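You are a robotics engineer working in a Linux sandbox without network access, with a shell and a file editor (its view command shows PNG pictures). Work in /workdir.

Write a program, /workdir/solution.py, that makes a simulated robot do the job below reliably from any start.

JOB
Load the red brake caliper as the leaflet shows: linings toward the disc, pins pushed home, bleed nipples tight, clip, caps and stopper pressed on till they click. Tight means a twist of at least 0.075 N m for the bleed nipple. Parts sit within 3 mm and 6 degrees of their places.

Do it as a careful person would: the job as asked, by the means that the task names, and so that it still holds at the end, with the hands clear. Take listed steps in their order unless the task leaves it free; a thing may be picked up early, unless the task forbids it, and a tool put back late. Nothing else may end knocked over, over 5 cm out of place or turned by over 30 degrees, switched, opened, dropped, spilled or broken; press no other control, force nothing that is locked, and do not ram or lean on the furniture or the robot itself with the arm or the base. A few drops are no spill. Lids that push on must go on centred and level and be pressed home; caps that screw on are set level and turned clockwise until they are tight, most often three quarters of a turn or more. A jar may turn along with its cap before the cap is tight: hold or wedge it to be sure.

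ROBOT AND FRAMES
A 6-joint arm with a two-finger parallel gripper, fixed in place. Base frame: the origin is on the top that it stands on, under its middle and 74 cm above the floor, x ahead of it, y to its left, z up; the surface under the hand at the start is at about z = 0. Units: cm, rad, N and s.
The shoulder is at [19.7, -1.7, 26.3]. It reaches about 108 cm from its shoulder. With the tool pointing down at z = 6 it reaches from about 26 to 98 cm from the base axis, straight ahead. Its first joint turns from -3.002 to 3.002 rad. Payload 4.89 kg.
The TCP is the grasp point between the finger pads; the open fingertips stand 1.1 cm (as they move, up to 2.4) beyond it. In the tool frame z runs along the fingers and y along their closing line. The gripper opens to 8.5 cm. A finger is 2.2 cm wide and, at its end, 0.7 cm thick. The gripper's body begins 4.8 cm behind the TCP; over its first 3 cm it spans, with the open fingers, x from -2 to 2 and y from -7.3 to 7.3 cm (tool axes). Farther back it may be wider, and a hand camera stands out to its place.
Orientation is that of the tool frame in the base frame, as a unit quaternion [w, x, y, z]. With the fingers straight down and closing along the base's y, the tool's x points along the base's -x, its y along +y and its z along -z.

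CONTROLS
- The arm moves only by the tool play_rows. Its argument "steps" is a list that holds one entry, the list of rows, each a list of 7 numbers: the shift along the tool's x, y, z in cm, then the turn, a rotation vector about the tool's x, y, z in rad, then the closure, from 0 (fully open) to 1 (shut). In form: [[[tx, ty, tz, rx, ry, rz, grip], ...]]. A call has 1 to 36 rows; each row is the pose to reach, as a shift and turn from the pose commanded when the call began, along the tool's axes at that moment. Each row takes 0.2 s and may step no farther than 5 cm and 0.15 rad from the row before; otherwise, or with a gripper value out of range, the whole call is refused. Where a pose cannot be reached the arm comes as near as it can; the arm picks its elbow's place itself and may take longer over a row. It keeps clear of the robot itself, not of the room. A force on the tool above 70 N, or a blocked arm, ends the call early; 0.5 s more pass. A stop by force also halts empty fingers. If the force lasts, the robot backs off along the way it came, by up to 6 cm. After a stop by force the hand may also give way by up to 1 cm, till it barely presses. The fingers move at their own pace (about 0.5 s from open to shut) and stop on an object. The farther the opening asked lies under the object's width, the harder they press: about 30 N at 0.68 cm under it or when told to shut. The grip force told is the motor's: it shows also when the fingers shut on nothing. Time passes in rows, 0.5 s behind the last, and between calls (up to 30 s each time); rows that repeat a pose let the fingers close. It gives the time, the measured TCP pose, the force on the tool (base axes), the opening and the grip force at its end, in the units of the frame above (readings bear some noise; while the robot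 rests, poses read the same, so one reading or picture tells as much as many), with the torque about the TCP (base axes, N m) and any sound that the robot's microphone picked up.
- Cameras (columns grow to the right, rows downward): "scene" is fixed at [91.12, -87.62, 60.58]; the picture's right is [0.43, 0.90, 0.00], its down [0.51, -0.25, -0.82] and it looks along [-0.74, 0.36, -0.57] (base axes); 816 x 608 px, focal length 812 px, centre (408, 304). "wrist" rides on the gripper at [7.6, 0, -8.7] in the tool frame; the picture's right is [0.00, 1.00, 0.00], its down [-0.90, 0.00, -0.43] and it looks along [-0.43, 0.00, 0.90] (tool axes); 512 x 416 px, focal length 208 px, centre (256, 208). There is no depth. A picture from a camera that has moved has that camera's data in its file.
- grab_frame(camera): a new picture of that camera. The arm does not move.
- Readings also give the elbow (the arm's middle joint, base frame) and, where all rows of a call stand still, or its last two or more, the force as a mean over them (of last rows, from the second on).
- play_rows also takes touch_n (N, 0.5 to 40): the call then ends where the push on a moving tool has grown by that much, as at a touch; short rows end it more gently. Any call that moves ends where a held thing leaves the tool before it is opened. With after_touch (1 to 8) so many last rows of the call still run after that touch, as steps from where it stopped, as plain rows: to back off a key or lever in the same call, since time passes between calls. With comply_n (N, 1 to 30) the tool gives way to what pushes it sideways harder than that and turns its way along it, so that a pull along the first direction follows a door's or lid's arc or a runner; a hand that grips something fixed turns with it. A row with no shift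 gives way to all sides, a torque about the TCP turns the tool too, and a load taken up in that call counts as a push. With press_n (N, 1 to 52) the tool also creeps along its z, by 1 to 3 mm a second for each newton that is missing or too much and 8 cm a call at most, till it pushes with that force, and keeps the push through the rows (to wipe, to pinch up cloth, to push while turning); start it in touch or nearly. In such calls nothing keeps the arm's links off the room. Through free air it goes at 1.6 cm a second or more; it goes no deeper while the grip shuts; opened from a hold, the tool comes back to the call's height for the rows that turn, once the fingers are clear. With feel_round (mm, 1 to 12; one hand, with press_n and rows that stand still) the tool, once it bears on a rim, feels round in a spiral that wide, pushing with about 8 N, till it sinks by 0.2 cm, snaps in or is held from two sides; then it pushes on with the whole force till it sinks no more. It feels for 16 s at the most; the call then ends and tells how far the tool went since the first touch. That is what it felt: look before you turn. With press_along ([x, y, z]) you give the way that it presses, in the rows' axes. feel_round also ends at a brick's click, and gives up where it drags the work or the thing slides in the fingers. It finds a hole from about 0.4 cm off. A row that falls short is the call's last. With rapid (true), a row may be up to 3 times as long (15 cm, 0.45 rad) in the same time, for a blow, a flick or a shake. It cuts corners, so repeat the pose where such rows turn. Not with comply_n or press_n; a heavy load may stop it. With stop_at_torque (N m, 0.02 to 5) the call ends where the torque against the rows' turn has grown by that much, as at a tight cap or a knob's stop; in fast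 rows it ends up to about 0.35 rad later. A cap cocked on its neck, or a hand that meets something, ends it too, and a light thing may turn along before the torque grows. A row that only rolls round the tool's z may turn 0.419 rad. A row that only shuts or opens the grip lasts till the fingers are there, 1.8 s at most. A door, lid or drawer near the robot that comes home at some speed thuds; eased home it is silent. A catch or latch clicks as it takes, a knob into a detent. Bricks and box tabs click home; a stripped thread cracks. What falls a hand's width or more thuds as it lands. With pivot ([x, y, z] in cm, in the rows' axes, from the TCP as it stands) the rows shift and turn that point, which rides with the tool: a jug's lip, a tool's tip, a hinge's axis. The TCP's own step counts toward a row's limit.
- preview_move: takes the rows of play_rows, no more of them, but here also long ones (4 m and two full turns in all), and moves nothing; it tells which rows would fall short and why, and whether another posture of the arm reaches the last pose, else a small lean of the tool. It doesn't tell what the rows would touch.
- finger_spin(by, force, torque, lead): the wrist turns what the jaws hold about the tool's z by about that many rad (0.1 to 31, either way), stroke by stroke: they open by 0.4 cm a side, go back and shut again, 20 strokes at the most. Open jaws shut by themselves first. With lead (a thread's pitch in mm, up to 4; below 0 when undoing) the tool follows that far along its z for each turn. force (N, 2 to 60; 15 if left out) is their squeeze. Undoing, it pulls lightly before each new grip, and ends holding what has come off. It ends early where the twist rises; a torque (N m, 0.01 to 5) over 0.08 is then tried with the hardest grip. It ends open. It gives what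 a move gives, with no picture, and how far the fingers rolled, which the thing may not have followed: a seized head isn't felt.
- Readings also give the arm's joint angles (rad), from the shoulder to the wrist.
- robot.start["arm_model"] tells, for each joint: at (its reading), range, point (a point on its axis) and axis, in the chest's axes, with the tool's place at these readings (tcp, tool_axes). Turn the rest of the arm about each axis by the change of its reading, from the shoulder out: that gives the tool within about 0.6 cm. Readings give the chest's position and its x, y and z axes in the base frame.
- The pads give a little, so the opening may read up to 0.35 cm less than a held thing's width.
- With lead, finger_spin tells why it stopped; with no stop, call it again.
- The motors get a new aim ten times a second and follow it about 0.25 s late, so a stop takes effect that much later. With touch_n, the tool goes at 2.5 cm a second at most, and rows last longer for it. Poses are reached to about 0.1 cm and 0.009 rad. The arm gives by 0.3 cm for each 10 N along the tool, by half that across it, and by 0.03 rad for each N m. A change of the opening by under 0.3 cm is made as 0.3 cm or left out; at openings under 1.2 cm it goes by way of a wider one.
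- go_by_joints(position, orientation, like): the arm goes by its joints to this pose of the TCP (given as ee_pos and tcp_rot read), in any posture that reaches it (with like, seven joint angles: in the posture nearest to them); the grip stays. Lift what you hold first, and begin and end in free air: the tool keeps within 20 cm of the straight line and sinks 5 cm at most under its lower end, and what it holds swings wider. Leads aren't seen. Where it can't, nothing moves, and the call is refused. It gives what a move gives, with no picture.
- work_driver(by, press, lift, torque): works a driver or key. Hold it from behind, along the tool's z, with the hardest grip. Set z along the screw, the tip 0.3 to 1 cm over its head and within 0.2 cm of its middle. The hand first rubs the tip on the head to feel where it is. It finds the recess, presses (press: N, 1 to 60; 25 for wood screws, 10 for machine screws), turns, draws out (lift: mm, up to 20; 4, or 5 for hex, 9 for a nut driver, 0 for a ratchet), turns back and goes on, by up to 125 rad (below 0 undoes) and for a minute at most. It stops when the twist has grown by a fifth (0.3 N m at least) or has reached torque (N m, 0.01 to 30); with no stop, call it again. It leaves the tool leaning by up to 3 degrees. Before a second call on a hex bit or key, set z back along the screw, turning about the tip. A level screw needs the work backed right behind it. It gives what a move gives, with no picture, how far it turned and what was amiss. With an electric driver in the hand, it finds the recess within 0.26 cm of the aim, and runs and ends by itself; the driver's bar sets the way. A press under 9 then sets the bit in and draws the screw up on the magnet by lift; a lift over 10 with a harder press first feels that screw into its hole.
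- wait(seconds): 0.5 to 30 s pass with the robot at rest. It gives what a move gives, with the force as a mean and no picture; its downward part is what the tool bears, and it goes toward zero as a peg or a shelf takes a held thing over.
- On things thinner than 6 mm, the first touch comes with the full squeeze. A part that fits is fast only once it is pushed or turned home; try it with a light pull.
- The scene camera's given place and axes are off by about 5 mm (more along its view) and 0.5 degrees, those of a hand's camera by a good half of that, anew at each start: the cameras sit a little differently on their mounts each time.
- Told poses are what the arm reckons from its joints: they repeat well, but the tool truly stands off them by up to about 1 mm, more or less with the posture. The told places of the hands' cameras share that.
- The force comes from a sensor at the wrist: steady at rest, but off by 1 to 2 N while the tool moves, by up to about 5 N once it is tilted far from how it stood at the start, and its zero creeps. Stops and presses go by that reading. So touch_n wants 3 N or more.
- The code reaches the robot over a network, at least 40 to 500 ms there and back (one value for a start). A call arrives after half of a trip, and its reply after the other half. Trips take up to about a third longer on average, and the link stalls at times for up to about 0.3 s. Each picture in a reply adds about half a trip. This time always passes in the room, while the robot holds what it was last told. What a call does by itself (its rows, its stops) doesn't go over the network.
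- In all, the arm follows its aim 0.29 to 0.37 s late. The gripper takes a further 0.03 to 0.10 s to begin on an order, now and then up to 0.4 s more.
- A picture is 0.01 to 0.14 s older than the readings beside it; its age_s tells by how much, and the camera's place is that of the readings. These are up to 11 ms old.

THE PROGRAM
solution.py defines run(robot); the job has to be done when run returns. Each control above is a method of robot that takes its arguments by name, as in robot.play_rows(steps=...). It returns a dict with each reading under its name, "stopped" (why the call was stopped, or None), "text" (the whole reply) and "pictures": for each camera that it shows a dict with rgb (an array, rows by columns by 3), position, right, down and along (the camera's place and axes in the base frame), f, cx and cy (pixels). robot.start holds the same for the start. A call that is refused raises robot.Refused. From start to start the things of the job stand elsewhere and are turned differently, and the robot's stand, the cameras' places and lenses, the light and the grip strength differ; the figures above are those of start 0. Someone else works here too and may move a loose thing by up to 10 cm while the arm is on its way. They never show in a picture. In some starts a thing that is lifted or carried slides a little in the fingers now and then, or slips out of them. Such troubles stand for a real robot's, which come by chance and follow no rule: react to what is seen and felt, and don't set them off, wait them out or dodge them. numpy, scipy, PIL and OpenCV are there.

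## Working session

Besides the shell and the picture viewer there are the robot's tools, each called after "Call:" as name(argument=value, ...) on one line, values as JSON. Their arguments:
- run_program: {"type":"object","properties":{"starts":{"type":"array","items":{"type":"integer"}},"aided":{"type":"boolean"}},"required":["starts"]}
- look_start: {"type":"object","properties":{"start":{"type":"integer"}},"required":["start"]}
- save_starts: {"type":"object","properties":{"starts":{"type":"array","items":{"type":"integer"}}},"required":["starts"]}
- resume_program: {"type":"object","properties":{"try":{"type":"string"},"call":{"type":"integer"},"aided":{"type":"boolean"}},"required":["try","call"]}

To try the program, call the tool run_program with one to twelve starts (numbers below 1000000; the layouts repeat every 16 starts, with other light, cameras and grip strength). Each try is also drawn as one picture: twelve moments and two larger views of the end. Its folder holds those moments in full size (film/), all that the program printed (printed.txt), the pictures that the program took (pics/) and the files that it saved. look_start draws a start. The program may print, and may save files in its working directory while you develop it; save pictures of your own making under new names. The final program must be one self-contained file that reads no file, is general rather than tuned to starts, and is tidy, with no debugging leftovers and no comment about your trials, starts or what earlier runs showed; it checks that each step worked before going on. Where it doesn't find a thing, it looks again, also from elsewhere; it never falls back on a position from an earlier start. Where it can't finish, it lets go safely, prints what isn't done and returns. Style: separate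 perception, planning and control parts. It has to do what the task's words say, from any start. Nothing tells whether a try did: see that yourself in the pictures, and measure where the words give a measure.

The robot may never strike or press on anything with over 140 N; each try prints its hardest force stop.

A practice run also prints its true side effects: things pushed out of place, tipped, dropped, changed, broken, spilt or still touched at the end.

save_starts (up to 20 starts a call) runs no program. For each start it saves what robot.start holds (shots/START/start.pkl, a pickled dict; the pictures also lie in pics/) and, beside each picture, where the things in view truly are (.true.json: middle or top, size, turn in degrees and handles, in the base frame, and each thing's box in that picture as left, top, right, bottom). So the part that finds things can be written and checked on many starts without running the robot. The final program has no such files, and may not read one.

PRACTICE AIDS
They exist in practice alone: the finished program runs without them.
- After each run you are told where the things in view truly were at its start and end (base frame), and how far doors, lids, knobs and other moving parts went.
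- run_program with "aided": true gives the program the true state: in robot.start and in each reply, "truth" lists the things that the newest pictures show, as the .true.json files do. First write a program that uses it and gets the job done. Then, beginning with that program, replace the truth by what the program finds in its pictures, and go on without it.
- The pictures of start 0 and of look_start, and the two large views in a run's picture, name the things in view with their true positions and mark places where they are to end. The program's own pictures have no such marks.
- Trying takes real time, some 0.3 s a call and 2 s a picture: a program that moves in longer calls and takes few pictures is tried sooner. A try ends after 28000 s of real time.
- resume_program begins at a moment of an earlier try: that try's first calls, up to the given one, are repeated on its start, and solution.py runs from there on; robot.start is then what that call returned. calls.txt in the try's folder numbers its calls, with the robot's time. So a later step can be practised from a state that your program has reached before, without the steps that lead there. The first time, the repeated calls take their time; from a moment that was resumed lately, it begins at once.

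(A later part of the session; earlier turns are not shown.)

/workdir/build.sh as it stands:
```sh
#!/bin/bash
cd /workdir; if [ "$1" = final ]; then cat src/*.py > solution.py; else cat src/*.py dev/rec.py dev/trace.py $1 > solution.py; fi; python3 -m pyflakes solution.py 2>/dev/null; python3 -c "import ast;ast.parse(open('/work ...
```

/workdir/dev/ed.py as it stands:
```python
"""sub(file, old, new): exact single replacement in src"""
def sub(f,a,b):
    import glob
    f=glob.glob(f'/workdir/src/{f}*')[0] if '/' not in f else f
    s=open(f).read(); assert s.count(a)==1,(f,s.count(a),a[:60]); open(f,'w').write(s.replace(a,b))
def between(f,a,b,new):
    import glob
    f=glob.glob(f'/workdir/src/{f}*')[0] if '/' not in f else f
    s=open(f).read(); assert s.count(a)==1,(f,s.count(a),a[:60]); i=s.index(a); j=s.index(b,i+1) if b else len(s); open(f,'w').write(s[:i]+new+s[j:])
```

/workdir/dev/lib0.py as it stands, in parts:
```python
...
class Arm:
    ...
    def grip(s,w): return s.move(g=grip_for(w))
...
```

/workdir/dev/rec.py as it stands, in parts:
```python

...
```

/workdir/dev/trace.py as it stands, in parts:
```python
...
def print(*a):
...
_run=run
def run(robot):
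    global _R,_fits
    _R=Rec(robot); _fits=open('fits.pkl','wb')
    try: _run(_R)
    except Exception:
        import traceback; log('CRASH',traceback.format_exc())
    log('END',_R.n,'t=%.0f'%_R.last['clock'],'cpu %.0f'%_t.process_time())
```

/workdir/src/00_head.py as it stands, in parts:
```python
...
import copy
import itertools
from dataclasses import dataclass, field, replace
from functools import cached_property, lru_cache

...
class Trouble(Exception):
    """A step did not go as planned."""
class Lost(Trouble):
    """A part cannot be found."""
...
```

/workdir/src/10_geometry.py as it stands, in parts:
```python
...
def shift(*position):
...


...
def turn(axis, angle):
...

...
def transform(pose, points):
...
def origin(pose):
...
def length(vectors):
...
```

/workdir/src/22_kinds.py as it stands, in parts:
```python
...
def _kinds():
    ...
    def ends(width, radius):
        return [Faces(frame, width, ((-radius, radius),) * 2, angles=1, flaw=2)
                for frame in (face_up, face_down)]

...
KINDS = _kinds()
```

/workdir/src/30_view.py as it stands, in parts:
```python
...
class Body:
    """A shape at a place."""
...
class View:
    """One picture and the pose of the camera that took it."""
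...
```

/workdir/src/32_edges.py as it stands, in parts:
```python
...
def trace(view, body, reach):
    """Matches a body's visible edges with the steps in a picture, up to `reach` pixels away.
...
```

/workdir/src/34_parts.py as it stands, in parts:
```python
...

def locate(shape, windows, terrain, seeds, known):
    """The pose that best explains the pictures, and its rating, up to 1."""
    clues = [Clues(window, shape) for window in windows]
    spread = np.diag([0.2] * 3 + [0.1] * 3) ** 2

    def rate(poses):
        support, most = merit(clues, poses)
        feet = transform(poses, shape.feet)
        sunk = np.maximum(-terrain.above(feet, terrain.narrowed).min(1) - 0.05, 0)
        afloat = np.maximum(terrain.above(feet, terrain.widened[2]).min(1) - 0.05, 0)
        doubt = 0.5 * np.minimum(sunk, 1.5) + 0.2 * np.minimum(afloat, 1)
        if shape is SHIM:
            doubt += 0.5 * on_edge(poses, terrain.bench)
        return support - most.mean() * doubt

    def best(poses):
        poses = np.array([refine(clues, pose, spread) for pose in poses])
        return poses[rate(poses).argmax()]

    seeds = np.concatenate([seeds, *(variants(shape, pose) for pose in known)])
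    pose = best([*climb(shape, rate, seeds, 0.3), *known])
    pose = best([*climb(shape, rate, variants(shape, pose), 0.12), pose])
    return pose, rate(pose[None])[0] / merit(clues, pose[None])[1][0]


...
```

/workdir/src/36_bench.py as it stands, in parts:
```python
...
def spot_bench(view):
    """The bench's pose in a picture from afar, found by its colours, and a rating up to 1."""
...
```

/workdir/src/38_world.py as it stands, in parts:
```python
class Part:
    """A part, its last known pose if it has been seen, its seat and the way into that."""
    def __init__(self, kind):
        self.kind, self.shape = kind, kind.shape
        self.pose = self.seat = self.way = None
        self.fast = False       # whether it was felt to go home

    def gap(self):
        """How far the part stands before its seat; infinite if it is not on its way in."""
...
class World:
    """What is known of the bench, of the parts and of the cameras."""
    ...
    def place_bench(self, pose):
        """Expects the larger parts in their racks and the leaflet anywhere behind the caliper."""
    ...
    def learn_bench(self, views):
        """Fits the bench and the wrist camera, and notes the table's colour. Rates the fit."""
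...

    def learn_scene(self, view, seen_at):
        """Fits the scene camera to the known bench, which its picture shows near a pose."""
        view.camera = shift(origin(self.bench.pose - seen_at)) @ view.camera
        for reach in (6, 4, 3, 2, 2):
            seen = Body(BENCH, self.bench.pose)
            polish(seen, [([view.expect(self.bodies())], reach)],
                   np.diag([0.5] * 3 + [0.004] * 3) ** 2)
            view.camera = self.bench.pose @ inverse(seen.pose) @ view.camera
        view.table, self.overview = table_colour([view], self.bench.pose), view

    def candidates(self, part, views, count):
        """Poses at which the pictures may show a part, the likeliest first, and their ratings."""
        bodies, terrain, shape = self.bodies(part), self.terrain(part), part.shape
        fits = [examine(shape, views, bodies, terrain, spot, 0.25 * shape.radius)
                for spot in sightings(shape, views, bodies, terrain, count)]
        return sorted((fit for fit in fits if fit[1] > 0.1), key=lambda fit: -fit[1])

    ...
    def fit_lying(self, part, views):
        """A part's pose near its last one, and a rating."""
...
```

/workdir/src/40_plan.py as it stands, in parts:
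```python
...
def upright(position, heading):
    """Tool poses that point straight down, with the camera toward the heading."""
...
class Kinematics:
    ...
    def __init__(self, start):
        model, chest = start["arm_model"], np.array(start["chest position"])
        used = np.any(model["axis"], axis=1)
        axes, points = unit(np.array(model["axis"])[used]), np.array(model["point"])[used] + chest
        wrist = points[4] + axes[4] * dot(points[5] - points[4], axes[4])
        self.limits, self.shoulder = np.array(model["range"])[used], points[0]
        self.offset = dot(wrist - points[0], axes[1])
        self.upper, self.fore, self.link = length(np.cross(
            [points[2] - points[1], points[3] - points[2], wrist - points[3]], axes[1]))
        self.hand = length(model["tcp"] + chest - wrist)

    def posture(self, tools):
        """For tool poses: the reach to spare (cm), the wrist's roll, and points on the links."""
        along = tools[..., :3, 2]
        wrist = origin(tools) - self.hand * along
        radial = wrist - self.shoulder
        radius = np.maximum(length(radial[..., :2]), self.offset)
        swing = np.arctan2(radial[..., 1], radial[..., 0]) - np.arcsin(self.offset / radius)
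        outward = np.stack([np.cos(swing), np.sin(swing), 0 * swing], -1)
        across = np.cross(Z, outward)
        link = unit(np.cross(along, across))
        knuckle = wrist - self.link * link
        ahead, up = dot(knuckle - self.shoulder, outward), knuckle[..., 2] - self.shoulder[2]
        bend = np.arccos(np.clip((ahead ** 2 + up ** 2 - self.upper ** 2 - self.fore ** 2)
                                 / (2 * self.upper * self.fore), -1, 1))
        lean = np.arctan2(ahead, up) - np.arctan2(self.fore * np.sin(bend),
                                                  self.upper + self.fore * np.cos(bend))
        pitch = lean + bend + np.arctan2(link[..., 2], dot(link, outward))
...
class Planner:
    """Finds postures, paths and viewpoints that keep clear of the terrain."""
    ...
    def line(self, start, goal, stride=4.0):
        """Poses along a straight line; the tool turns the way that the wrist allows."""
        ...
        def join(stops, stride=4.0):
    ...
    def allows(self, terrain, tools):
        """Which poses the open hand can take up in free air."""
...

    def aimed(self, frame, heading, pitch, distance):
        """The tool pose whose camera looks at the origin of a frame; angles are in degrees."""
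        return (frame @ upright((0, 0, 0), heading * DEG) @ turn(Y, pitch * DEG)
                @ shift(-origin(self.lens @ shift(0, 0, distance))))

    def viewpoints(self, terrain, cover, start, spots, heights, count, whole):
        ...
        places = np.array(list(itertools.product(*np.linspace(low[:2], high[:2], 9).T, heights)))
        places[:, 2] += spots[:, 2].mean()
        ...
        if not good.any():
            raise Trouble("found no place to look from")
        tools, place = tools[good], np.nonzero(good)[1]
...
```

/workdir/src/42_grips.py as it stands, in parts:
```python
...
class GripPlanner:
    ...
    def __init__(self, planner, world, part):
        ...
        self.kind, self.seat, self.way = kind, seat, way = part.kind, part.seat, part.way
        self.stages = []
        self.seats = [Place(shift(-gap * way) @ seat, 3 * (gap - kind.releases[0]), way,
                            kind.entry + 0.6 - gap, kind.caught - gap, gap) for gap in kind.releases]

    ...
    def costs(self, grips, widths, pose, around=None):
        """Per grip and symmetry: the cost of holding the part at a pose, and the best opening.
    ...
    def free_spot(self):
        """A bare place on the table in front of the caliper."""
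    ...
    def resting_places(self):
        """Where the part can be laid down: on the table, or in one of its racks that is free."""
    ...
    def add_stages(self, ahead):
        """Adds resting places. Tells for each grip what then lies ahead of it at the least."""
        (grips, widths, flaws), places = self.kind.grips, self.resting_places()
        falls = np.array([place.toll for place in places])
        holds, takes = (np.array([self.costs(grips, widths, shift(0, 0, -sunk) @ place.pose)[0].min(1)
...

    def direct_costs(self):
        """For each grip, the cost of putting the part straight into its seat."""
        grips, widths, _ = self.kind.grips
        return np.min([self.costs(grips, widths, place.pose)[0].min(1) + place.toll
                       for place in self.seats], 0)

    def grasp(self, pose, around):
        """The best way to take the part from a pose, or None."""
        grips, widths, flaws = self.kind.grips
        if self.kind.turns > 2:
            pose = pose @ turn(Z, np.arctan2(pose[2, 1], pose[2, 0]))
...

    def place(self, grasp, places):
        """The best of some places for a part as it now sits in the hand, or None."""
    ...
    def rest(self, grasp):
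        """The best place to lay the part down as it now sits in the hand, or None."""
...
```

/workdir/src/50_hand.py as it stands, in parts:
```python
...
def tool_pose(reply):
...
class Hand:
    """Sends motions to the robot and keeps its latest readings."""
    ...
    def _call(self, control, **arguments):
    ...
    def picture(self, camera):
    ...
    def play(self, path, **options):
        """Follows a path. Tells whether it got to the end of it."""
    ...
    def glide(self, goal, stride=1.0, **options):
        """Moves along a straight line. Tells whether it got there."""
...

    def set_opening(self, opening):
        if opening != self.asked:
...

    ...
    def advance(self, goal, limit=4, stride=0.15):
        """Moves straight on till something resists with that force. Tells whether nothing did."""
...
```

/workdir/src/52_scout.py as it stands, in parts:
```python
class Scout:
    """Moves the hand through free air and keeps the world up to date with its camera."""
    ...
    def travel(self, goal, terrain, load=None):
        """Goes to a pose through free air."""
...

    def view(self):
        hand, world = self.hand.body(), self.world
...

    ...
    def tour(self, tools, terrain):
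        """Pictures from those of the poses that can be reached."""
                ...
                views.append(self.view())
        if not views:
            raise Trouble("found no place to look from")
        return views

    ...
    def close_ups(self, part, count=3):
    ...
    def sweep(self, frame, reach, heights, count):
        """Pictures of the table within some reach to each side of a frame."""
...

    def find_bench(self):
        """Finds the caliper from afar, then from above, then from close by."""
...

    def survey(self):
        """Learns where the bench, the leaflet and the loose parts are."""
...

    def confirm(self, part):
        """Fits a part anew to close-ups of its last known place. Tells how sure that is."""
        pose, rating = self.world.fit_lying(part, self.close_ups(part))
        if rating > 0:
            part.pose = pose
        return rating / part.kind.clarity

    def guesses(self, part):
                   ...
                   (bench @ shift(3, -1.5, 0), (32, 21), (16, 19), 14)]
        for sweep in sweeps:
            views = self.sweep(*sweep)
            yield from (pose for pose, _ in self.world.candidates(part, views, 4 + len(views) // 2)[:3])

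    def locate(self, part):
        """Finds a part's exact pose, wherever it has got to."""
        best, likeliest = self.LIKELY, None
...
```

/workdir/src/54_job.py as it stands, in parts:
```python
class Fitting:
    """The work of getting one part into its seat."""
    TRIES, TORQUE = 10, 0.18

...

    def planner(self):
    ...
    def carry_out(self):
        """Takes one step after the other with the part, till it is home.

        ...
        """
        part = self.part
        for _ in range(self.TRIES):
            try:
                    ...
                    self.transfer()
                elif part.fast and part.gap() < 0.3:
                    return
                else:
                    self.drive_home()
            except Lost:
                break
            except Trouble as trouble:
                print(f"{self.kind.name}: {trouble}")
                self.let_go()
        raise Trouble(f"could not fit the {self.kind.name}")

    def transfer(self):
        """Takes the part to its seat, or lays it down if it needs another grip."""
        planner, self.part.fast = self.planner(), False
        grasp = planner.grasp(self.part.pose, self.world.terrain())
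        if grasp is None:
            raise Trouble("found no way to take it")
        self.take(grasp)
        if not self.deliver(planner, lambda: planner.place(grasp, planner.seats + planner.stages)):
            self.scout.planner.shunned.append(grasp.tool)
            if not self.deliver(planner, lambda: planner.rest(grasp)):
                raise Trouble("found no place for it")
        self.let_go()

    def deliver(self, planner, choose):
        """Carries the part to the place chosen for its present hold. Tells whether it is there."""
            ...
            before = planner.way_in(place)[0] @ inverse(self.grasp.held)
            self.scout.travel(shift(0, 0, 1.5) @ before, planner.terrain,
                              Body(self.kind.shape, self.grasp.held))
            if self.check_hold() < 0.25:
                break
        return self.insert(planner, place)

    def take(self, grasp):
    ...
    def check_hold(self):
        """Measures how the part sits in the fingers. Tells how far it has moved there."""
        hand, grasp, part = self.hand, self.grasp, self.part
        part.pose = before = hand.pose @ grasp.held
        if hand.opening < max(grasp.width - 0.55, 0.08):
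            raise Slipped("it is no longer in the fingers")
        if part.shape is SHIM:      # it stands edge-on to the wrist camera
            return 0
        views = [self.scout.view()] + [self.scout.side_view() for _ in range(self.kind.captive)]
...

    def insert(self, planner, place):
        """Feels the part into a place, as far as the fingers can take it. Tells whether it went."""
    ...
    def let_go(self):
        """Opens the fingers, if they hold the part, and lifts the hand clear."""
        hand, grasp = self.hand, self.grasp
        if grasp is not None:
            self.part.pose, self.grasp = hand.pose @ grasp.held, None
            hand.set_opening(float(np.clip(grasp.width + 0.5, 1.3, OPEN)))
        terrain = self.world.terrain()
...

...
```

```bash
cd /workdir/dev
cat > _e.py <<'E'
from ed import *
# grips that missed
sub('38','''        self.fast = False       # whether it was felt to go home
''','''        self.fast = False       # whether it was felt to go home
        self.misses = []        # the widths of the grips that failed to hold it
''')
sub('42','''        self.stages = []
''','''        (self.grips, self.widths, flaws), self.stages = kind.grips, []
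        self.flaws = flaws + 2.5 * (self.widths[:, None] == part.misses).sum(1)
''')
sub('42','''        (grips, widths, flaws), places = self.kind.grips, self.resting_places()
''','''        grips, widths, flaws, places = self.grips, self.widths, self.flaws, self.resting_places()
''')
sub('42','''        grips, widths, _ = self.kind.grips
        return np.min([self.costs(grips, widths, place.pose)[0].min(1) + place.toll''','''        return np.min([self.costs(self.grips, self.widths, place.pose)[0].min(1) + place.toll''')
sub('42','''        grips, widths, flaws = self.kind.grips
''','''        grips, widths, flaws = self.grips, self.widths, self.flaws
''')
sub('22','angles=1, flaw=2)','angles=1, flaw=2, bite=0.5)')
# unfolding
sub('40','''        self.hand = length(model["tcp"] + chest - wrist)
''','''        self.hand = length(model["tcp"] + chest - wrist)
        self.axes, self.points, self.used, self.start = axes, points, used, start

    def tool(self, joints):
        """The tool's pose at some joint readings."""
        pose, angles = np.eye(4), (joints - self.start["joint angles"])[self.used]
        for axis, point, angle in zip(self.axes, self.points, angles):
            pose = pose @ shift(point) @ turn(axis, angle) @ shift(-point)
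        return pose @ tool_pose(self.start)

    def unfolding(self, joints):
        """Short hops of the joints that bring an elbow from behind round the mast and up."""
        stops = ((joints[0], -1.25, 0.95), (0, -1.25, 0.95), (0, -0.1, 1.5))
        for swing, lean, bend in stops if joints[1] < -1 else ():
            goal = np.r_[swing, lean, 0, bend, lean + bend, joints[5:]]
            yield from np.linspace(joints, goal, int(np.abs(goal - joints).max() / 0.4) + 2)[1:]
            joints = goal
''')
sub('50','''    def set_opening(self''','''    def hop(self, pose, joints):
        """Goes to a pose by the joints, in the posture nearest to the given one."""
        orientation = np.roll(Rotation.from_matrix(pose[:3, :3]).as_quat(), 1)
        self._call("go_by_joints", position=origin(pose).tolist(),
                   orientation=orientation.tolist(), like=joints.tolist())
        self.aim = self.pose
        if self.stopped:
            raise Trouble(f"the arm was stopped on its way: {self.stopped}")

    def set_opening(self''')
between('52','''    def find_bench(self):''','''    def survey(self):''','''    def unfold(self):
        """Brings the arm into its working posture, by moves that the robot finds clear."""
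        try:
            for joints in self.planner.arm.unfolding(self.hand.joints):
                self.hand.hop(self.planner.arm.tool(joints), joints)
        except Trouble as trouble:
            raise Trouble(f"the arm cannot get clear of its mast: {trouble}") from None

    def glimpses(self):
        """Pictures in which to seek the bench: from where the arm is, then from all round."""
        hand = self.hand
        for lookout in (None, *self.planner.lookouts(hand.pose)):
            if lookout is not None:
                hand.glide(shift(0, 0, lookout[2, 3] - hand.aim[2, 3]) @ hand.aim, 4)
                hand.play(self.planner.line(hand.aim, lookout))
            yield from (View(hand.picture(camera)) for camera in ("scene", "wrist"))

    def round_the_caliper(self, pose):
        """Pictures of a supposed caliper from above and, if it is there, from close by."""
        self.world = World(pose)
        above = self.planner.aimed(pose @ shift(0, 0, 4), -90, 25, 38)
        top, = self.tour([shift(0, 0, max(32 - above[2, 3], 0)) @ above], self.world.terrain())
        pose, rating = spot_bench(top)
        if rating < self.SURE:
            raise Lost("the caliper is not there")
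        self.world.place_bench(pose)
        terrain = self.world.terrain()
        tools = np.array([self.planner.aimed(pose @ shift(0, 0, 4), *outlook)
                          for outlook in self.ROUND_THE_CALIPER])
        return self.tour(tools[self.planner.allows(terrain, tools)], terrain) + [top]

    def find_bench(self):
        """Finds the caliper and fits both cameras to it. Gives the pictures taken of it."""
        overview = View(self.hand.picture("scene"))
        for glimpse in self.glimpses():
            pose, rating = spot_bench(glimpse)
            try:
                views = self.round_the_caliper(pose) if rating > self.SURE else []
            except Lost:
                continue
            if views and self.world.learn_bench(views) > 0.35:
                self.world.learn_scene(overview)
                return views
        raise Trouble("cannot find the caliper")

''')
sub('52','''        if not views:
            raise Trouble("found no place to look from")''','''        if not views:
            raise Lost("found no place to look from")''')
sub('40','''            raise Trouble("found no place to look from")''','''            raise Lost("found no place to look from")''')
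sub('40','''    def aimed(self''','''    def lookouts(self, start):
        """Poses high above the table, in an arc round the robot that begins near the hand."""
        bearings = np.linspace(1.3, -1.3, 5) * np.copysign(1, start[1, 3])
        return turn(Z, bearings) @ upright((55, 0, 45), np.pi)

    def aimed(self''')
between('38','''    def learn_scene(self''','''        for reach in (6, 4''','''    def learn_scene(self, view):
        """Fits the scene camera to the known bench."""
        seen_at, rating = spot_bench(view)
        if rating > 0.3 and length(origin(self.bench.pose - seen_at)) < 6:
            view.camera = shift(origin(self.bench.pose - seen_at)) @ view.camera
''')
between('52','''        for sweep in sweeps:''','''    def locate''','''        for sweep in sweeps:
            views = self.sweep(*sweep)
            fits = self.world.candidates(part, views, 4 + len(views) // 2)
            yield from (pose for pose, _ in fits[:3])

''')
sub('52','''        pose, rating = self.world.fit_lying(part, self.close_ups(part))
        if rating > 0:''','''        try:
            pose, rating = self.world.fit_lying(part, self.close_ups(part))
        except Lost:
            return 0
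        if rating > 0:''')
# job
sub('54','TRIES, TORQUE = 10, 0.18','TRIES, TORQUE = 14, 0.18')
between('54','''            except Lost:''','''    def deliver(''','''            except Lost:
                break
            except Trouble as trouble:
                print(f"{self.kind.name}: {trouble}")
                self.let_go()
        raise Trouble(f"could not fit the {self.kind.name}")

    def transfer(self):
        """Takes the part to its seat, or lays it down if it needs another grip."""
        planner, self.part.fast = self.planner(), False
        grasp = planner.grasp(self.part.pose, self.world.terrain())
        if grasp is None:
            raise Trouble("found no way to take it")
        self.take(grasp)
        if not self.deliver(planner, lambda: planner.place(grasp, planner.seats + planner.stages)):
            self.scout.planner.shunned.append(grasp.tool)
            if not self.deliver(planner, lambda: planner.rest(grasp)):
                self.set_down(planner)
        self.let_go()

''')
sub('54','''            self.scout.travel(shift(0, 0, 1.5) @ before, planner.terrain,
                              Body(self.kind.shape, self.grasp.held))
            if self.check_hold() < 0.25:
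                break
        return self.insert(planner, place)
''','''            if not self.carry(shift(0, 0, 1.5) @ before, planner.terrain):
                return False
            if self.check_hold() < 0.25:
                break
        return self.insert(planner, place)

    def carry(self, tool, terrain):
        """Moves the hand with the part through free air. Tells whether it got there."""
        try:
            self.scout.travel(tool, terrain, Body(self.kind.shape, self.grasp.held))
        except Slipped:
            raise
        except Trouble:
            return False
        return True

    def set_down(self, planner):
        """Lowers the part, turned as it is, till it touches: on a bare spot if it can get there."""
        hand = self.hand
        self.carry(shift(planner.free_spot() + 9 * Z - origin(hand.aim @ self.grasp.held)) @ hand.aim,
                   planner.terrain)
        hand.advance(shift(0, 0, -hand.aim[2, 3]) @ hand.aim, 5, 0.4)
''')
sub('54','''            self.scout.planner.shunned.append(grasp.tool)
            raise Trouble("the fingers missed it")''','''            self.scout.planner.shunned.append(grasp.tool)
            self.part.misses.append(grasp.width)
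            raise Trouble("the fingers missed it")''')
sub('54','''        hand, grasp = self.hand, self.grasp
        if grasp is not None:
            self.part.pose, self.grasp = hand.pose @ grasp.held, None
''','''        hand, grasp, part = self.hand, self.grasp, self.part
        if grasp is not None:
            part.pose, self.grasp = hand.pose @ grasp.held, None
            if part.gap() == np.inf:
                part.pose = self.world.fallen(part)
''')
sub('38','''    def candidates(self''','''    def fallen(self, part):
        """A part's pose once it has sunk onto what lies under it."""
        terrain = self.terrain(part)
        drop = terrain.above(transform(part.pose, part.shape.feet), terrain.narrowed).min()
        return shift(0, 0, -max(drop, 0)) @ part.pose

    def candidates(self''')
between('54','def run(robot):',None,'''def run(robot):
    """Fits the parts in the leaflet's order, then looks the uppermost ones over once more."""
    scout = Scout(Hand(robot), Planner(robot.start))
    try:
        scout.unfold()
        scout.survey()
        parts = scout.world.parts
        for part in parts + [part for part in parts if part.kind.clicks]:
            Fitting(scout, part).carry_out()
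    except Trouble as trouble:
        parts = scout.world.parts if scout.world else [Part(kind) for kind in KINDS]
        print(f"Stopped: {trouble}. Not done:",
              ", ".join(part.kind.name for part in parts if not part.fast))
    scout.withdraw()
''')
sub('52','''    def view(self):''','''    def withdraw(self):
        """Lifts the hand clear of the work, as far as the arm can."""
        with suppress(Trouble):
            self.hand.glide(shift(0, 0, max(25 - self.hand.aim[2, 3], 0)) @ self.hand.aim, 3)

    def view(self):''')
sub('00','import itertools\n','import itertools\nfrom contextlib import suppress\n')
sub('/workdir/dev/trace.py',"'cpu %.0f'%_t.process_time())","'cpu %.0f'%_t.process_time(),'rss',__import__('resource').getrusage(0).ru_maxrss//1024)")
E
python3 _e.py; cd ..; ./build.sh; cd dev; python3 replay.py 011_start33 x; grep -E 'HOME|CRASH|END|!!|Error' ../tmp/f/log.txt | cut -c1-160 | tail -22
```

```text
HOME pad 64 t=86 gap 0.00
HOME pad 97 t=137 gap 0.00
HOME shim 126 t=190 gap 0.00
HOME shim 155 t=243 gap 0.00
HOME pin 186 t=296 gap 0.00
HOME pin 217 t=346 gap 0.00
HOME clip 247 t=384 gap -0.00
!! 439 Stopped: could not fit the bleed nipple. Not done: bleed nipple, cap, cap, stopper
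END 440 t=645 cpu 83 rss 276
```

```bash
cd /workdir/dev; cat > _e.py <<'E'
from ed import *
sub('38','''        self.misses = []''','''        self.done = False       # whether it was then also found in its seat
        self.misses = []''')
sub('54','''        part = self.part
        for _ in range(self.TRIES):''','''        part, self.part.done = self.part, False
        for _ in range(self.TRIES):''')
sub('54','''                elif part.fast and part.gap() < 0.3:
                    return''','''                elif part.fast and part.gap() < 0.3:
                    part.done = True
                    return''')
sub('54','if not part.fast))','if not part.done))')
E
python3 _e.py; cd ..; ./build.sh
```

```text
(no output)
```

Call:
run_program(starts=[0,1,4,5,6,9,11,12,14,15,41,64], aided=true)

```text
start 0: the program ran to its end; ended at 1278 s after 563 calls; force stops 0; side effects: none; picture: runs/026_start0/film.png
truly, at the start (base frame, cm): caliper pad middle [45.2, -75.8, 4.0], turned 135.0 degrees; pad shim middle [38.2, -82.7, 4.6], turned 135.0 degrees; pad pin middle [11.5, -57.0, 2.3], turned 135.0 degrees; caliper pad middle [41.8, -79.1, 4.0], turned 135.0 degrees; pad shim middle [35.3, -85.7, 4.6], turned 135.0 degrees; pad pin middle [14.0, -59.5, 2.3], turned 135.0 degrees; spring clip middle [10.3, -40.4, 0.9], turned -180.0 degrees; bleed nipple middle [14.5, -43.9, 0.7], turned -171.0 degrees; bleed nipple middle [4.9, -47.2, 0.7], turned 9.0 degrees; dust cap middle [28.8, -55.9, 1.4], turned 43.0 degrees; dust cap middle [17.0, -73.7, 0.8], turned -71.0 degrees; port stopper middle [13.6, -69.9, 0.9], turned -40.0 degrees; caliper leaflet middle [0.3, -79.7, 13.3], turned 133.0 degrees; thick washer middle [-0.5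, -38.5, 2.0], turned 135.0 degrees; base gasket middle [-6.7, -43.3, 1.9], turned 135.0 degrees; thick washer middle [-3.0, -36.0, 2.0], turned 135.0 degrees
truly, at the end (base frame, cm): caliper pad middle [30.1, -64.6, 5.2], turned -45.0 degrees; pad shim middle [30.8, -64.0, 5.8], turned 135.0 degrees; pad pin middle [27.7, -63.6, 7.6], turned 135.0 degrees; caliper pad middle [28.2, -66.6, 5.2], turned 135.0 degrees; pad shim middle [27.4, -67.2, 5.8], turned 135.0 degrees; pad pin middle [31.1, -67.0, 7.6], turned 135.0 degrees; spring clip middle [29.2, -65.6, 8.3], turned 135.0 degrees; bleed nipple middle [27.9, -59.1, 7.8], turned 123.0 degrees; bleed nipple middle [22.7, -64.3, 7.8], turned 134.0 degrees; dust cap middle [27.9, -59.1, 9.1], turned -169.0 degrees; dust cap middle [22.7, -64.3, 9.1], turned 65.0 degrees; port stopper middle [35.7, -66.9, 7.5], turned -5.0 degrees; caliper leaflet middle [0.3, -79.7, 13.3], turned 133.0 degrees

start 1: the program ran to its end; ended at 1411 s after 631 calls; force stops 0; side effects: none; picture: runs/026_start1/film.png
truly, at the start (base frame, cm): caliper pad middle [21.7, 85.5, 4.0], turned -90.0 degrees; pad shim middle [31.5, 85.5, 4.6], turned -90.0 degrees; pad pin middle [32.2, 48.4, 2.3], turned -90.0 degrees; caliper pad middle [26.5, 85.5, 4.0], turned -90.0 degrees; pad shim middle [35.7, 85.5, 4.6], turned -90.0 degrees; pad pin middle [32.2, 52.0, 2.3], turned -90.0 degrees; spring clip middle [13.3, 50.6, 0.9], turned -117.0 degrees; bleed nipple middle [23.2, 55.5, 0.8], turned -13.0 degrees; bleed nipple middle [23.2, 39.6, 0.7], turned -147.0 degrees; dust cap middle [30.3, 36.5, 0.8], turned 171.0 degrees; dust cap middle [19.4, 78.6, 0.8], turned -58.0 degrees; port stopper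 middle [25.0, 77.7, 0.9], turned -96.0 degrees; base gasket middle [35.4, 25.9, 1.9], turned -90.0 degrees; head gasket middle [35.4, 17.1, 1.9], turned -90.0 degrees; thick washer middle [27.6, 23.3, 2.0], turned -90.0 degrees; thick washer middle [27.6, 26.9, 2.0], turned -90.0 degrees
truly, at the end (base frame, cm): caliper pad middle [24.4, 66.9, 5.2], turned 90.0 degrees; pad shim middle [23.5, 67.0, 5.8], turned 90.0 degrees; pad pin middle [25.4, 64.6, 7.6], turned -90.0 degrees; caliper pad middle [27.2, 67.0, 5.3], turned -90.0 degrees; pad shim middle [28.2, 67.0, 5.8], turned 90.0 degrees; pad pin middle [25.4, 69.4, 7.6], turned -90.0 degrees; spring clip middle [25.8, 67.0, 8.3], turned -90.0 degrees; bleed nipple middle [22.1, 61.5, 7.8], turned -89.0 degrees; dust cap middle [22.1, 61.5, 9.1], turned -83.0 degrees; port stopper middle [22.1, 72.5, 7.5], turned 56.0 degrees; lead boot middle [13.7, 118.7, 1.0], turned 179.0 degrees; lead boot middle [21.1, 118.9, 1.0], turned 179.0 degrees; lead boot middle [17.4, 120.1, 1.0], turned 179.0 degrees; lead boot middle [24.8, 119.7, 1.0], turned 179.0 degrees; caliper leaflet middle [55.3, 67.2, 13.3], turned -96.0 degrees

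start 4: the program ran to its end; ended at 1731 s after 810 calls; force stops 0; side effects: none; picture: runs/026_start4/film.png
truly, at the start (base frame, cm): caliper pad middle [21.7, 85.5, 4.0], turned -90.0 degrees; pad shim middle [31.5, 85.5, 4.6], turned -90.0 degrees; pad pin middle [32.2, 48.4, 2.3], turned -90.0 degrees; caliper pad middle [26.5, 85.5, 4.0], turned -90.0 degrees; pad shim middle [35.7, 85.5, 4.6], turned -90.0 degrees; pad pin middle [32.2, 52.0, 2.3], turned -90.0 degrees; spring clip middle [41.2, 62.3, 0.9], turned -126.0 degrees; bleed nipple middle [16.4, 49.3, 0.7], turned 99.0 degrees; bleed nipple middle [18.5, 41.4, 0.7], turned -91.0 degrees; dust cap middle [39.5, 35.8, 0.8], turned -96.0 degrees; dust cap middle [16.3, 64.4, 0.7], turned 87.0 degrees; port stopper middle [21.7, 41.4, 0.8], turned -84.0 degrees; base gasket middle [35.4, 25.9, 1.9], turned -90.0 degrees; thick washer middle [27.6, 26.9, 2.0], turned -90.0 degrees; thick washer middle [27.6, 23.3, 2.0], turned -90.0 degrees; thick washer middle [27.6, 19.7, 2.0], turned -90.0 degrees
truly, at the end (base frame, cm): caliper pad middle [24.4, 67.0, 5.2], turned 90.0 degrees; pad shim middle [23.5, 67.1, 5.8], turned -90.0 degrees; pad pin middle [25.4, 64.6, 7.6], turned -90.0 degrees; caliper pad middle [27.2, 67.0, 5.2], turned -90.0 degrees; pad shim middle [28.2, 67.0, 5.8], turned -90.0 degrees; pad pin middle [25.4, 69.4, 7.6], turned -90.0 degrees; spring clip middle [25.8, 67.0, 8.3], turned -90.0 degrees; bleed nipple middle [22.1, 61.5, 7.8], turned -135.0 degrees; dust cap middle [22.1, 61.5, 9.1], turned -34.0 degrees; port stopper middle [22.1, 72.5, 7.5], turned 79.0 degrees

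start 5: the program ran to its end; ended at 384 s after 241 calls; force stops 0; side effects: none; picture: runs/026_start5/film.png
truly, at the start (base frame, cm): caliper pad middle [45.2, -68.7, 4.0], turned 135.0 degrees; pad shim middle [38.2, -75.7, 4.6], turned 135.0 degrees; pad pin middle [11.5, -49.9, 2.3], turned 135.0 degrees; caliper pad middle [41.8, -72.1, 4.0], turned 135.0 degrees; pad shim middle [35.3, -78.6, 4.6], turned 135.0 degrees; pad pin middle [14.0, -52.4, 2.3], turned 135.0 degrees; spring clip middle [35.8, -46.7, 0.9], turned 172.0 degrees; bleed nipple middle [42.7, -61.2, 0.7], turned -61.0 degrees; bleed nipple middle [32.1, -51.0, 1.3], turned 25.0 degrees; dust cap middle [20.2, -67.6, 0.8], turned 76.0 degrees; dust cap middle [9.6, -63.2, 0.8], turned -78.0 degrees; port stopper middle [3.0, -52.1, 0.8], turned -108.0 degrees; caliper leaflet middle [7.5, -80.9, 13.3], turned 136.0 degrees; base gasket middle [-6.7, -36.3, 1.9], turned 135.0 degrees; thick washer middle [-0.5, -31.5, 2.0], turned 135.0 degrees; thick washer middle [-3.0, -28.9, 2.0], turned 135.0 degrees
truly, at the end (base frame, cm): caliper pad middle [30.1, -57.5, 5.2], turned -45.0 degrees; pad shim middle [30.8, -56.9, 5.8], turned -45.0 degrees; pad pin middle [11.5, -49.9, 2.3], turned 135.0 degrees; caliper pad middle [28.3, -59.6, 5.2], turned 135.0 degrees; pad shim middle [29.9, -70.1, 0.8], turned -150.0 degrees; pad pin middle [14.0, -52.4, 2.3], turned 135.0 degrees; spring clip middle [35.8, -46.7, 0.9], turned 172.0 degrees; bleed nipple middle [42.7, -61.2, 0.7], turned -61.0 degrees; bleed nipple middle [32.1, -51.0, 1.3], turned 25.0 degrees; dust cap middle [20.2, -67.6, 0.8], turned 76.0 degrees; dust cap middle [9.6, -63.2, 0.8],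 turned -78.0 degrees; port stopper middle [3.0, -52.1, 0.8], turned -108.0 degrees; caliper leaflet middle [7.5, -80.9, 13.3], turned 136.0 degrees

start 6: the program ran to its end; ended at 1194 s after 599 calls; force stops 0; side effects: none; picture: runs/026_start6/film.png
truly, at the start (base frame, cm): caliper pad middle [45.2, -68.7, 4.0], turned 135.0 degrees; pad shim middle [38.2, -75.7, 4.6], turned 135.0 degrees; pad pin middle [11.5, -49.9, 2.3], turned 135.0 degrees; caliper pad middle [41.8, -72.1, 4.0], turned 135.0 degrees; pad shim middle [35.3, -78.6, 4.6], turned 135.0 degrees; pad pin middle [14.0, -52.4, 2.3], turned 135.0 degrees; spring clip middle [25.4, -72.3, 0.9], turned 47.0 degrees; bleed nipple middle [36.4, -68.6, 0.7], turned -74.0 degrees; bleed nipple middle [8.4, -40.7, 0.7], turned -135.0 degrees; dust cap middle [19.0, -65.8, 0.8], turned -32.0 degrees; dust cap middle [-2.9, -49.2, 0.8], turned -138.0 degrees; port stopper middle [49.7, -58.2, 0.9], turned -43.0 degrees
truly, at the end (base frame, cm): caliper pad middle [30.2, -57.6, 5.2], turned -45.0 degrees; pad shim middle [30.7, -56.9, 5.8], turned 135.0 degrees; pad pin middle [27.7, -56.6, 7.6], turned 135.0 degrees; caliper pad middle [28.2, -59.5, 5.2], turned 135.0 degrees; pad shim middle [27.5, -60.2, 5.8], turned 135.0 degrees; pad pin middle [31.1, -60.0, 7.6], turned 135.0 degrees; spring clip middle [29.2, -58.5, 8.3], turned -45.0 degrees; bleed nipple middle [22.7, -57.3, 7.8], turned 76.0 degrees; bleed nipple middle [27.9, -52.0, 7.8], turned 85.0 degrees; dust cap middle [22.7, -57.3, 9.1], turned -81.0 degrees; dust cap middle [27.9, -52.0, 9.1], turned 104.0 degrees; port stopper middle [35.7, -59.8, 7.5], turned -104.0 degrees; caliper leaflet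 middle [-1.2, -70.5, 13.3], turned 137.0 degrees

start 9: the program ran to its end; ended at 1367 s after 689 calls; force stops 0; side effects: pressed on green bench with the arm or base; picture: runs/026_start9/film.png
truly, at the start (base frame, cm): caliper pad middle [45.2, -68.7, 4.0], turned 135.0 degrees; pad shim middle [38.2, -75.7, 4.6], turned 135.0 degrees; pad pin middle [11.5, -49.9, 2.3], turned 135.0 degrees; caliper pad middle [41.8, -72.1, 4.0], turned 135.0 degrees; pad shim middle [35.3, -78.6, 4.6], turned 135.0 degrees; pad pin middle [14.0, -52.4, 2.3], turned 135.0 degrees; spring clip middle [16.2, -39.3, 2.3], turned 13.0 degrees; bleed nipple middle [29.8, -44.4, 0.7], turned 167.0 degrees; bleed nipple middle [35.3, -49.3, 0.7], turned -32.0 degrees; dust cap middle [14.1, -64.8, 0.8], turned -88.0 degrees; dust cap middle [18.7, -63.9, 0.8], turned -37.0 degrees; port stopper middle [48.4, -63.0, 0.9], turned -61.0 degrees; caliper leaflet middle [6.8, -76.3, 13.3], turned 135.0 degrees
truly, at the end (base frame, cm): caliper pad middle [30.1, -57.6, 5.3], turned -45.0 degrees; pad shim middle [30.9, -56.9, 5.8], turned 135.0 degrees; pad pin middle [27.7, -56.6, 7.6], turned 135.0 degrees; caliper pad middle [28.2, -59.5, 5.2], turned 135.0 degrees; pad shim middle [27.6, -60.3, 5.8], turned 135.0 degrees; pad pin middle [31.1, -60.0, 7.6], turned 135.0 degrees; spring clip middle [29.2, -58.5, 8.3], turned -45.0 degrees; bleed nipple middle [27.9, -52.0, 7.8], turned 104.0 degrees; bleed nipple middle [22.7, -57.3, 7.8], turned 150.0 degrees; dust cap middle [22.7, -57.3, 9.1], turned 47.0 degrees; dust cap middle [27.9, -52.0, 9.1], turned -146.0 degrees; port stopper middle [35.7, -59.8, 7.5], turned -140.0 degrees; caliper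 leaflet middle [6.8, -76.3, 13.3], turned 135.0 degrees

start 11: the program ran to its end; ended at 1206 s after 516 calls; force stops 0; side effects: none; picture: runs/026_start11/film.png
truly, at the start (base frame, cm): caliper pad middle [21.7, 80.5, 4.0], turned -90.0 degrees; pad shim middle [31.5, 80.5, 4.6], turned -90.0 degrees; pad pin middle [32.2, 43.4, 2.3], turned -90.0 degrees; caliper pad middle [26.5, 80.5, 4.0], turned -90.0 degrees; pad shim middle [35.7, 80.5, 4.6], turned -90.0 degrees; pad pin middle [32.2, 47.0, 2.3], turned -90.0 degrees; spring clip middle [38.7, 38.1, 1.0], turned 39.0 degrees; bleed nipple middle [17.2, 47.3, 0.7], turned -133.0 degrees; bleed nipple middle [32.6, 59.9, 1.3], turned -15.0 degrees; dust cap middle [11.1, 62.2, 0.8], turned 156.0 degrees; dust cap middle [14.9, 34.1, 0.8], turned -127.0 degrees; port stopper middle [18.4, 54.2, 1.5], turned 56.0 degrees; caliper leaflet middle [51.6, 67.2, 13.3], turned -98.0 degrees; base gasket middle [35.4, 20.9, 1.9], turned -90.0 degrees
truly, at the end (base frame, cm): caliper pad middle [24.4, 62.0, 5.2], turned 90.0 degrees; pad shim middle [23.4, 62.0, 5.8], turned -90.0 degrees; pad pin middle [25.4, 59.6, 7.6], turned -90.0 degrees; caliper pad middle [27.2, 62.0, 5.2], turned -90.0 degrees; pad shim middle [28.1, 62.1, 5.8], turned -90.0 degrees; pad pin middle [25.4, 64.4, 7.6], turned -90.0 degrees; spring clip middle [25.8, 62.0, 8.3], turned 90.0 degrees; bleed nipple middle [29.5, 56.5, 7.8], turned 15.0 degrees; bleed nipple middle [22.1, 56.5, 7.8], turned -8.0 degrees; dust cap middle [11.1, 62.2, 0.8], turned 156.0 degrees; dust cap middle [14.9, 34.1, 0.8], turned -127.0 degrees; port stopper middle [18.4, 54.2, 1.5], turned 56.0 degrees; caliper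 leaflet middle [51.6, 67.2, 13.3], turned -98.0 degrees; base gasket middle [35.4, 20.9, 1.9], turned -90.0 degrees; dowel sleeve middle [23.0, 18.3, 1.6], turned -90.0 degrees

start 12: the program ran to its end; ended at 1745 s after 835 calls; force stops 0; side effects: none; picture: runs/026_start12/film.png
truly, at the start (base frame, cm): caliper pad middle [38.1, -68.7, 4.0], turned 135.0 degrees; pad shim middle [31.1, -75.7, 4.6], turned 135.0 degrees; pad pin middle [4.4, -49.9, 2.3], turned 135.0 degrees; caliper pad middle [34.7, -72.1, 4.0], turned 135.0 degrees; pad shim middle [28.2, -78.6, 4.6], turned 135.0 degrees; pad pin middle [6.9, -52.4, 2.3], turned 135.0 degrees; spring clip middle [23.8, -69.4, 0.9], turned 5.0 degrees; bleed nipple middle [-0.1, -59.1, 0.7], turned 172.0 degrees; bleed nipple middle [1.6, -37.0, 0.7], turned -141.0 degrees; dust cap middle [12.5, -73.4, 0.8], turned 149.0 degrees; dust cap middle [15.9, -34.7, 0.8], turned 150.0 degrees; port stopper middle [17.8, -68.2, 0.9], turned -132.0 degrees
truly, at the end (base frame, cm): caliper pad middle [23.1, -57.6, 5.2], turned -45.0 degrees; pad shim middle [23.8, -57.0, 5.8], turned -45.0 degrees; pad pin middle [20.7, -56.5, 7.6], turned 135.0 degrees; caliper pad middle [21.1, -59.5, 5.3], turned 135.0 degrees; pad shim middle [20.5, -60.3, 5.8], turned -45.0 degrees; pad pin middle [24.1, -60.0, 7.6], turned 135.0 degrees; spring clip middle [22.1, -58.5, 8.3], turned 135.0 degrees; bleed nipple middle [15.6, -57.3, 7.8], turned -125.0 degrees; bleed nipple middle [20.8, -52.0, 7.8], turned -46.0 degrees; dust cap middle [15.6, -57.3, 9.1], turned -96.0 degrees; dust cap middle [20.8, -52.0, 9.1], turned -173.0 degrees; port stopper middle [28.6, -59.8, 7.5], turned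 -34.0 degrees

start 14: the program ran to its end; ended at 1259 s after 579 calls; force stops 0; side effects: none; picture: runs/026_start14/film.png
truly, at the start (base frame, cm): caliper pad middle [41.6, -65.1, 4.0], turned 135.0 degrees; pad shim middle [34.7, -72.1, 4.6], turned 135.0 degrees; pad pin middle [8.0, -46.4, 2.3], turned 135.0 degrees; caliper pad middle [38.2, -68.5, 4.0], turned 135.0 degrees; pad shim middle [31.7, -75.1, 4.6], turned 135.0 degrees; pad pin middle [10.5, -48.9, 2.3], turned 135.0 degrees; spring clip middle [23.8, -37.8, 0.9], turned -87.0 degrees; bleed nipple middle [18.6, -49.4, 1.3], turned 173.0 degrees; bleed nipple middle [-3.0, -39.4, 0.7], turned 45.0 degrees; dust cap middle [16.8, -32.0, 0.8], turned 125.0 degrees; dust cap middle [4.8, -53.9, 0.8], turned -145.0 degrees; port stopper middle [36.3, -47.4, 0.9], turned -78.0 degrees; caliper leaflet middle [13.4, -79.4, 13.3], turned 141.0 degrees
truly, at the end (base frame, cm): caliper pad middle [26.5, -54.0, 5.2], turned -45.0 degrees; pad shim middle [27.2, -53.4, 5.8], turned -45.0 degrees; pad pin middle [24.2, -53.0, 7.6], turned 135.0 degrees; caliper pad middle [24.7, -56.0, 5.2], turned 135.0 degrees; pad shim middle [24.0, -56.6, 5.8], turned -45.0 degrees; pad pin middle [27.6, -56.4, 7.6], turned 135.0 degrees; spring clip middle [25.6, -55.0, 8.3], turned 135.0 degrees; bleed nipple middle [24.3, -48.5, 7.8], turned -28.0 degrees; bleed nipple middle [19.1, -53.7, 7.8], turned -132.0 degrees; dust cap middle [24.3, -48.5, 9.1], turned -40.0 degrees; dust cap middle [19.1, -53.7, 9.1], turned -4.0 degrees; port stopper middle [32.1, -56.3, 7.5], turned -11.0 degrees; caliper leaflet middle [13.4, -79.4, 13.3], turned 141.0 degrees

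start 15: the program ran to its end; ended at 1245 s after 620 calls; force stops 0; side effects: none; picture: runs/026_start15/film.png
truly, at the start (base frame, cm): caliper pad middle [21.7, 85.5, 4.0], turned -90.0 degrees; pad shim middle [31.5, 85.5, 4.6], turned -90.0 degrees; pad pin middle [32.2, 48.4, 2.3], turned -90.0 degrees; caliper pad middle [26.5, 85.5, 4.0], turned -90.0 degrees; pad shim middle [35.7, 85.5, 4.6], turned -90.0 degrees; pad pin middle [32.2, 52.0, 2.3], turned -90.0 degrees; spring clip middle [32.3, 37.9, 0.9], turned 64.0 degrees; bleed nipple middle [40.8, 53.5, 0.7], turned -62.0 degrees; bleed nipple middle [38.3, 62.4, 0.7], turned 23.0 degrees; dust cap middle [38.4, 73.6, 0.8], turned -56.0 degrees; dust cap middle [26.4, 40.1, 0.8], turned 68.0 degrees; port stopper middle [15.7, 62.0, 0.9], turned -4.0 degrees; caliper leaflet middle [55.0, 66.6, 13.3], turned -93.0 degrees; base gasket middle [35.4, 25.9, 1.9], turned -90.0 degrees; thick washer middle [27.6, 26.9, 2.0], turned -90.0 degrees; thick washer middle [27.6, 23.3, 2.0], turned -90.0 degrees
truly, at the end (base frame, cm): caliper pad middle [24.4, 67.1, 5.2], turned 90.0 degrees; pad shim middle [23.6, 67.1, 5.8], turned -90.0 degrees; pad pin middle [25.4, 64.6, 7.6], turned -90.0 degrees; caliper pad middle [27.2, 67.0, 5.2], turned -90.0 degrees; pad shim middle [28.2, 67.0, 5.8], turned -90.0 degrees; pad pin middle [25.4, 69.4, 7.6], turned -90.0 degrees; spring clip middle [25.8, 67.0, 8.3], turned 90.0 degrees; bleed nipple middle [29.5, 61.5, 7.8], turned -91.0 degrees; bleed nipple middle [22.1, 61.5, 7.8], turned -88.0 degrees; dust cap middle [29.5, 61.5, 9.1], turned 29.0 degrees; dust cap middle [22.1, 61.5, 9.1], turned 133.0 degrees; port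 stopper middle [22.1, 72.5, 7.5], turned 48.0 degrees; caliper leaflet middle [55.0, 66.6, 13.3], turned -93.0 degrees

start 41: the program ran to its end; ended at 1559 s after 812 calls; force stops 0; side effects: none; picture: runs/026_start41/film.png
truly, at the start (base frame, cm): caliper pad middle [45.2, -68.7, 4.0], turned 135.0 degrees; pad shim middle [38.2, -75.7, 4.6], turned 135.0 degrees; pad pin middle [11.5, -49.9, 2.3], turned 135.0 degrees; caliper pad middle [41.8, -72.1, 4.0], turned 135.0 degrees; pad shim middle [35.3, -78.6, 4.6], turned 135.0 degrees; pad pin middle [14.0, -52.4, 2.3], turned 135.0 degrees; spring clip middle [16.2, -39.3, 2.3], turned 13.0 degrees; bleed nipple middle [29.8, -44.4, 0.7], turned 167.0 degrees; bleed nipple middle [35.3, -49.3, 0.7], turned -32.0 degrees; dust cap middle [14.1, -64.8, 0.8], turned -88.0 degrees; dust cap middle [18.7, -63.9, 0.8], turned -37.0 degrees; port stopper middle [48.4, -63.0, 0.9], turned -61.0 degrees; base gasket middle [-6.7, -36.3, 1.9], turned 135.0 degrees; head gasket middle [-12.9, -30.1, 1.9], turned 135.0 degrees; thick washer middle [-3.0, -28.9, 2.0], turned 135.0 degrees; cylinder barrel middle [-22.5, -26.0, 2.7], turned 45.0 degrees
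truly, at the end (base frame, cm): caliper pad middle [30.1, -57.5, 5.2], turned -45.0 degrees; pad shim middle [30.8, -56.8, 5.8], turned -45.0 degrees; pad pin middle [27.7, -56.5, 7.6], turned 135.0 degrees; caliper pad middle [28.3, -59.5, 5.2], turned 135.0 degrees; pad shim middle [27.6, -60.1, 5.8], turned -45.0 degrees; pad pin middle [31.1, -60.0, 7.6], turned 135.0 degrees; spring clip middle [29.2, -58.5, 8.3], turned -45.0 degrees; bleed nipple middle [27.9, -52.0, 7.8], turned -46.0 degrees; bleed nipple middle [22.7, -57.3, 7.8], turned -122.0 degrees; dust cap middle [22.7, -57.3, 9.1], turned -21.0 degrees; dust cap middle [27.9, -52.0, 9.1], turned -96.0 degrees; port stopper middle [35.7, -59.8, 7.5], turned -25.0 degrees; caliper leaflet middle [6.8, -76.3, 13.3], turned 135.0 degrees; lead boot middle [69.2, -91.9, 1.0], turned 44.0 degrees; lead boot middle [67.1, -95.1, 1.0], turned 44.0 degrees; lead boot middle [72.7, -90.1, 1.0], turned 44.0 degrees

start 64: the program ran to its end; ended at 1236 s after 575 calls; force stops 0; side effects: none; picture: runs/026_start64/film.png
truly, at the start (base frame, cm): caliper pad middle [45.2, -75.8, 4.0], turned 135.0 degrees; pad shim middle [38.2, -82.7, 4.6], turned 135.0 degrees; pad pin middle [11.5, -57.0, 2.3], turned 135.0 degrees; caliper pad middle [41.8, -79.1, 4.0], turned 135.0 degrees; pad shim middle [35.3, -85.7, 4.6], turned 135.0 degrees; pad pin middle [14.0, -59.5, 2.3], turned 135.0 degrees; spring clip middle [10.3, -40.4, 0.9], turned -180.0 degrees; bleed nipple middle [14.5, -43.9, 0.7], turned -171.0 degrees; bleed nipple middle [4.9, -47.2, 0.7], turned 9.0 degrees; dust cap middle [28.8, -55.9, 1.4], turned 43.0 degrees; dust cap middle [17.0, -73.7, 0.8], turned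 -71.0 degrees; port stopper middle [13.6, -69.9, 0.9], turned -40.0 degrees; caliper leaflet middle [0.3, -79.7, 13.3], turned 133.0 degrees; base gasket middle [-6.7, -43.3, 1.9], turned 135.0 degrees
truly, at the end (base frame, cm): caliper pad middle [30.2, -64.7, 5.2], turned -45.0 degrees; pad shim middle [30.8, -64.0, 5.8], turned 135.0 degrees; pad pin middle [27.8, -63.6, 7.6], turned 135.0 degrees; caliper pad middle [28.2, -66.6, 5.2], turned 135.0 degrees; pad shim middle [27.6, -67.3, 5.8], turned -45.0 degrees; pad pin middle [31.2, -67.0, 7.6], turned 135.0 degrees; spring clip middle [29.2, -65.6, 8.3], turned -45.0 degrees; bleed nipple middle [27.9, -59.1, 7.8], turned -134.0 degrees; dust cap middle [27.9, -59.1, 9.1], turned -31.0 degrees; port stopper middle [35.7, -66.9, 7.5], turned -33.0 degrees
```

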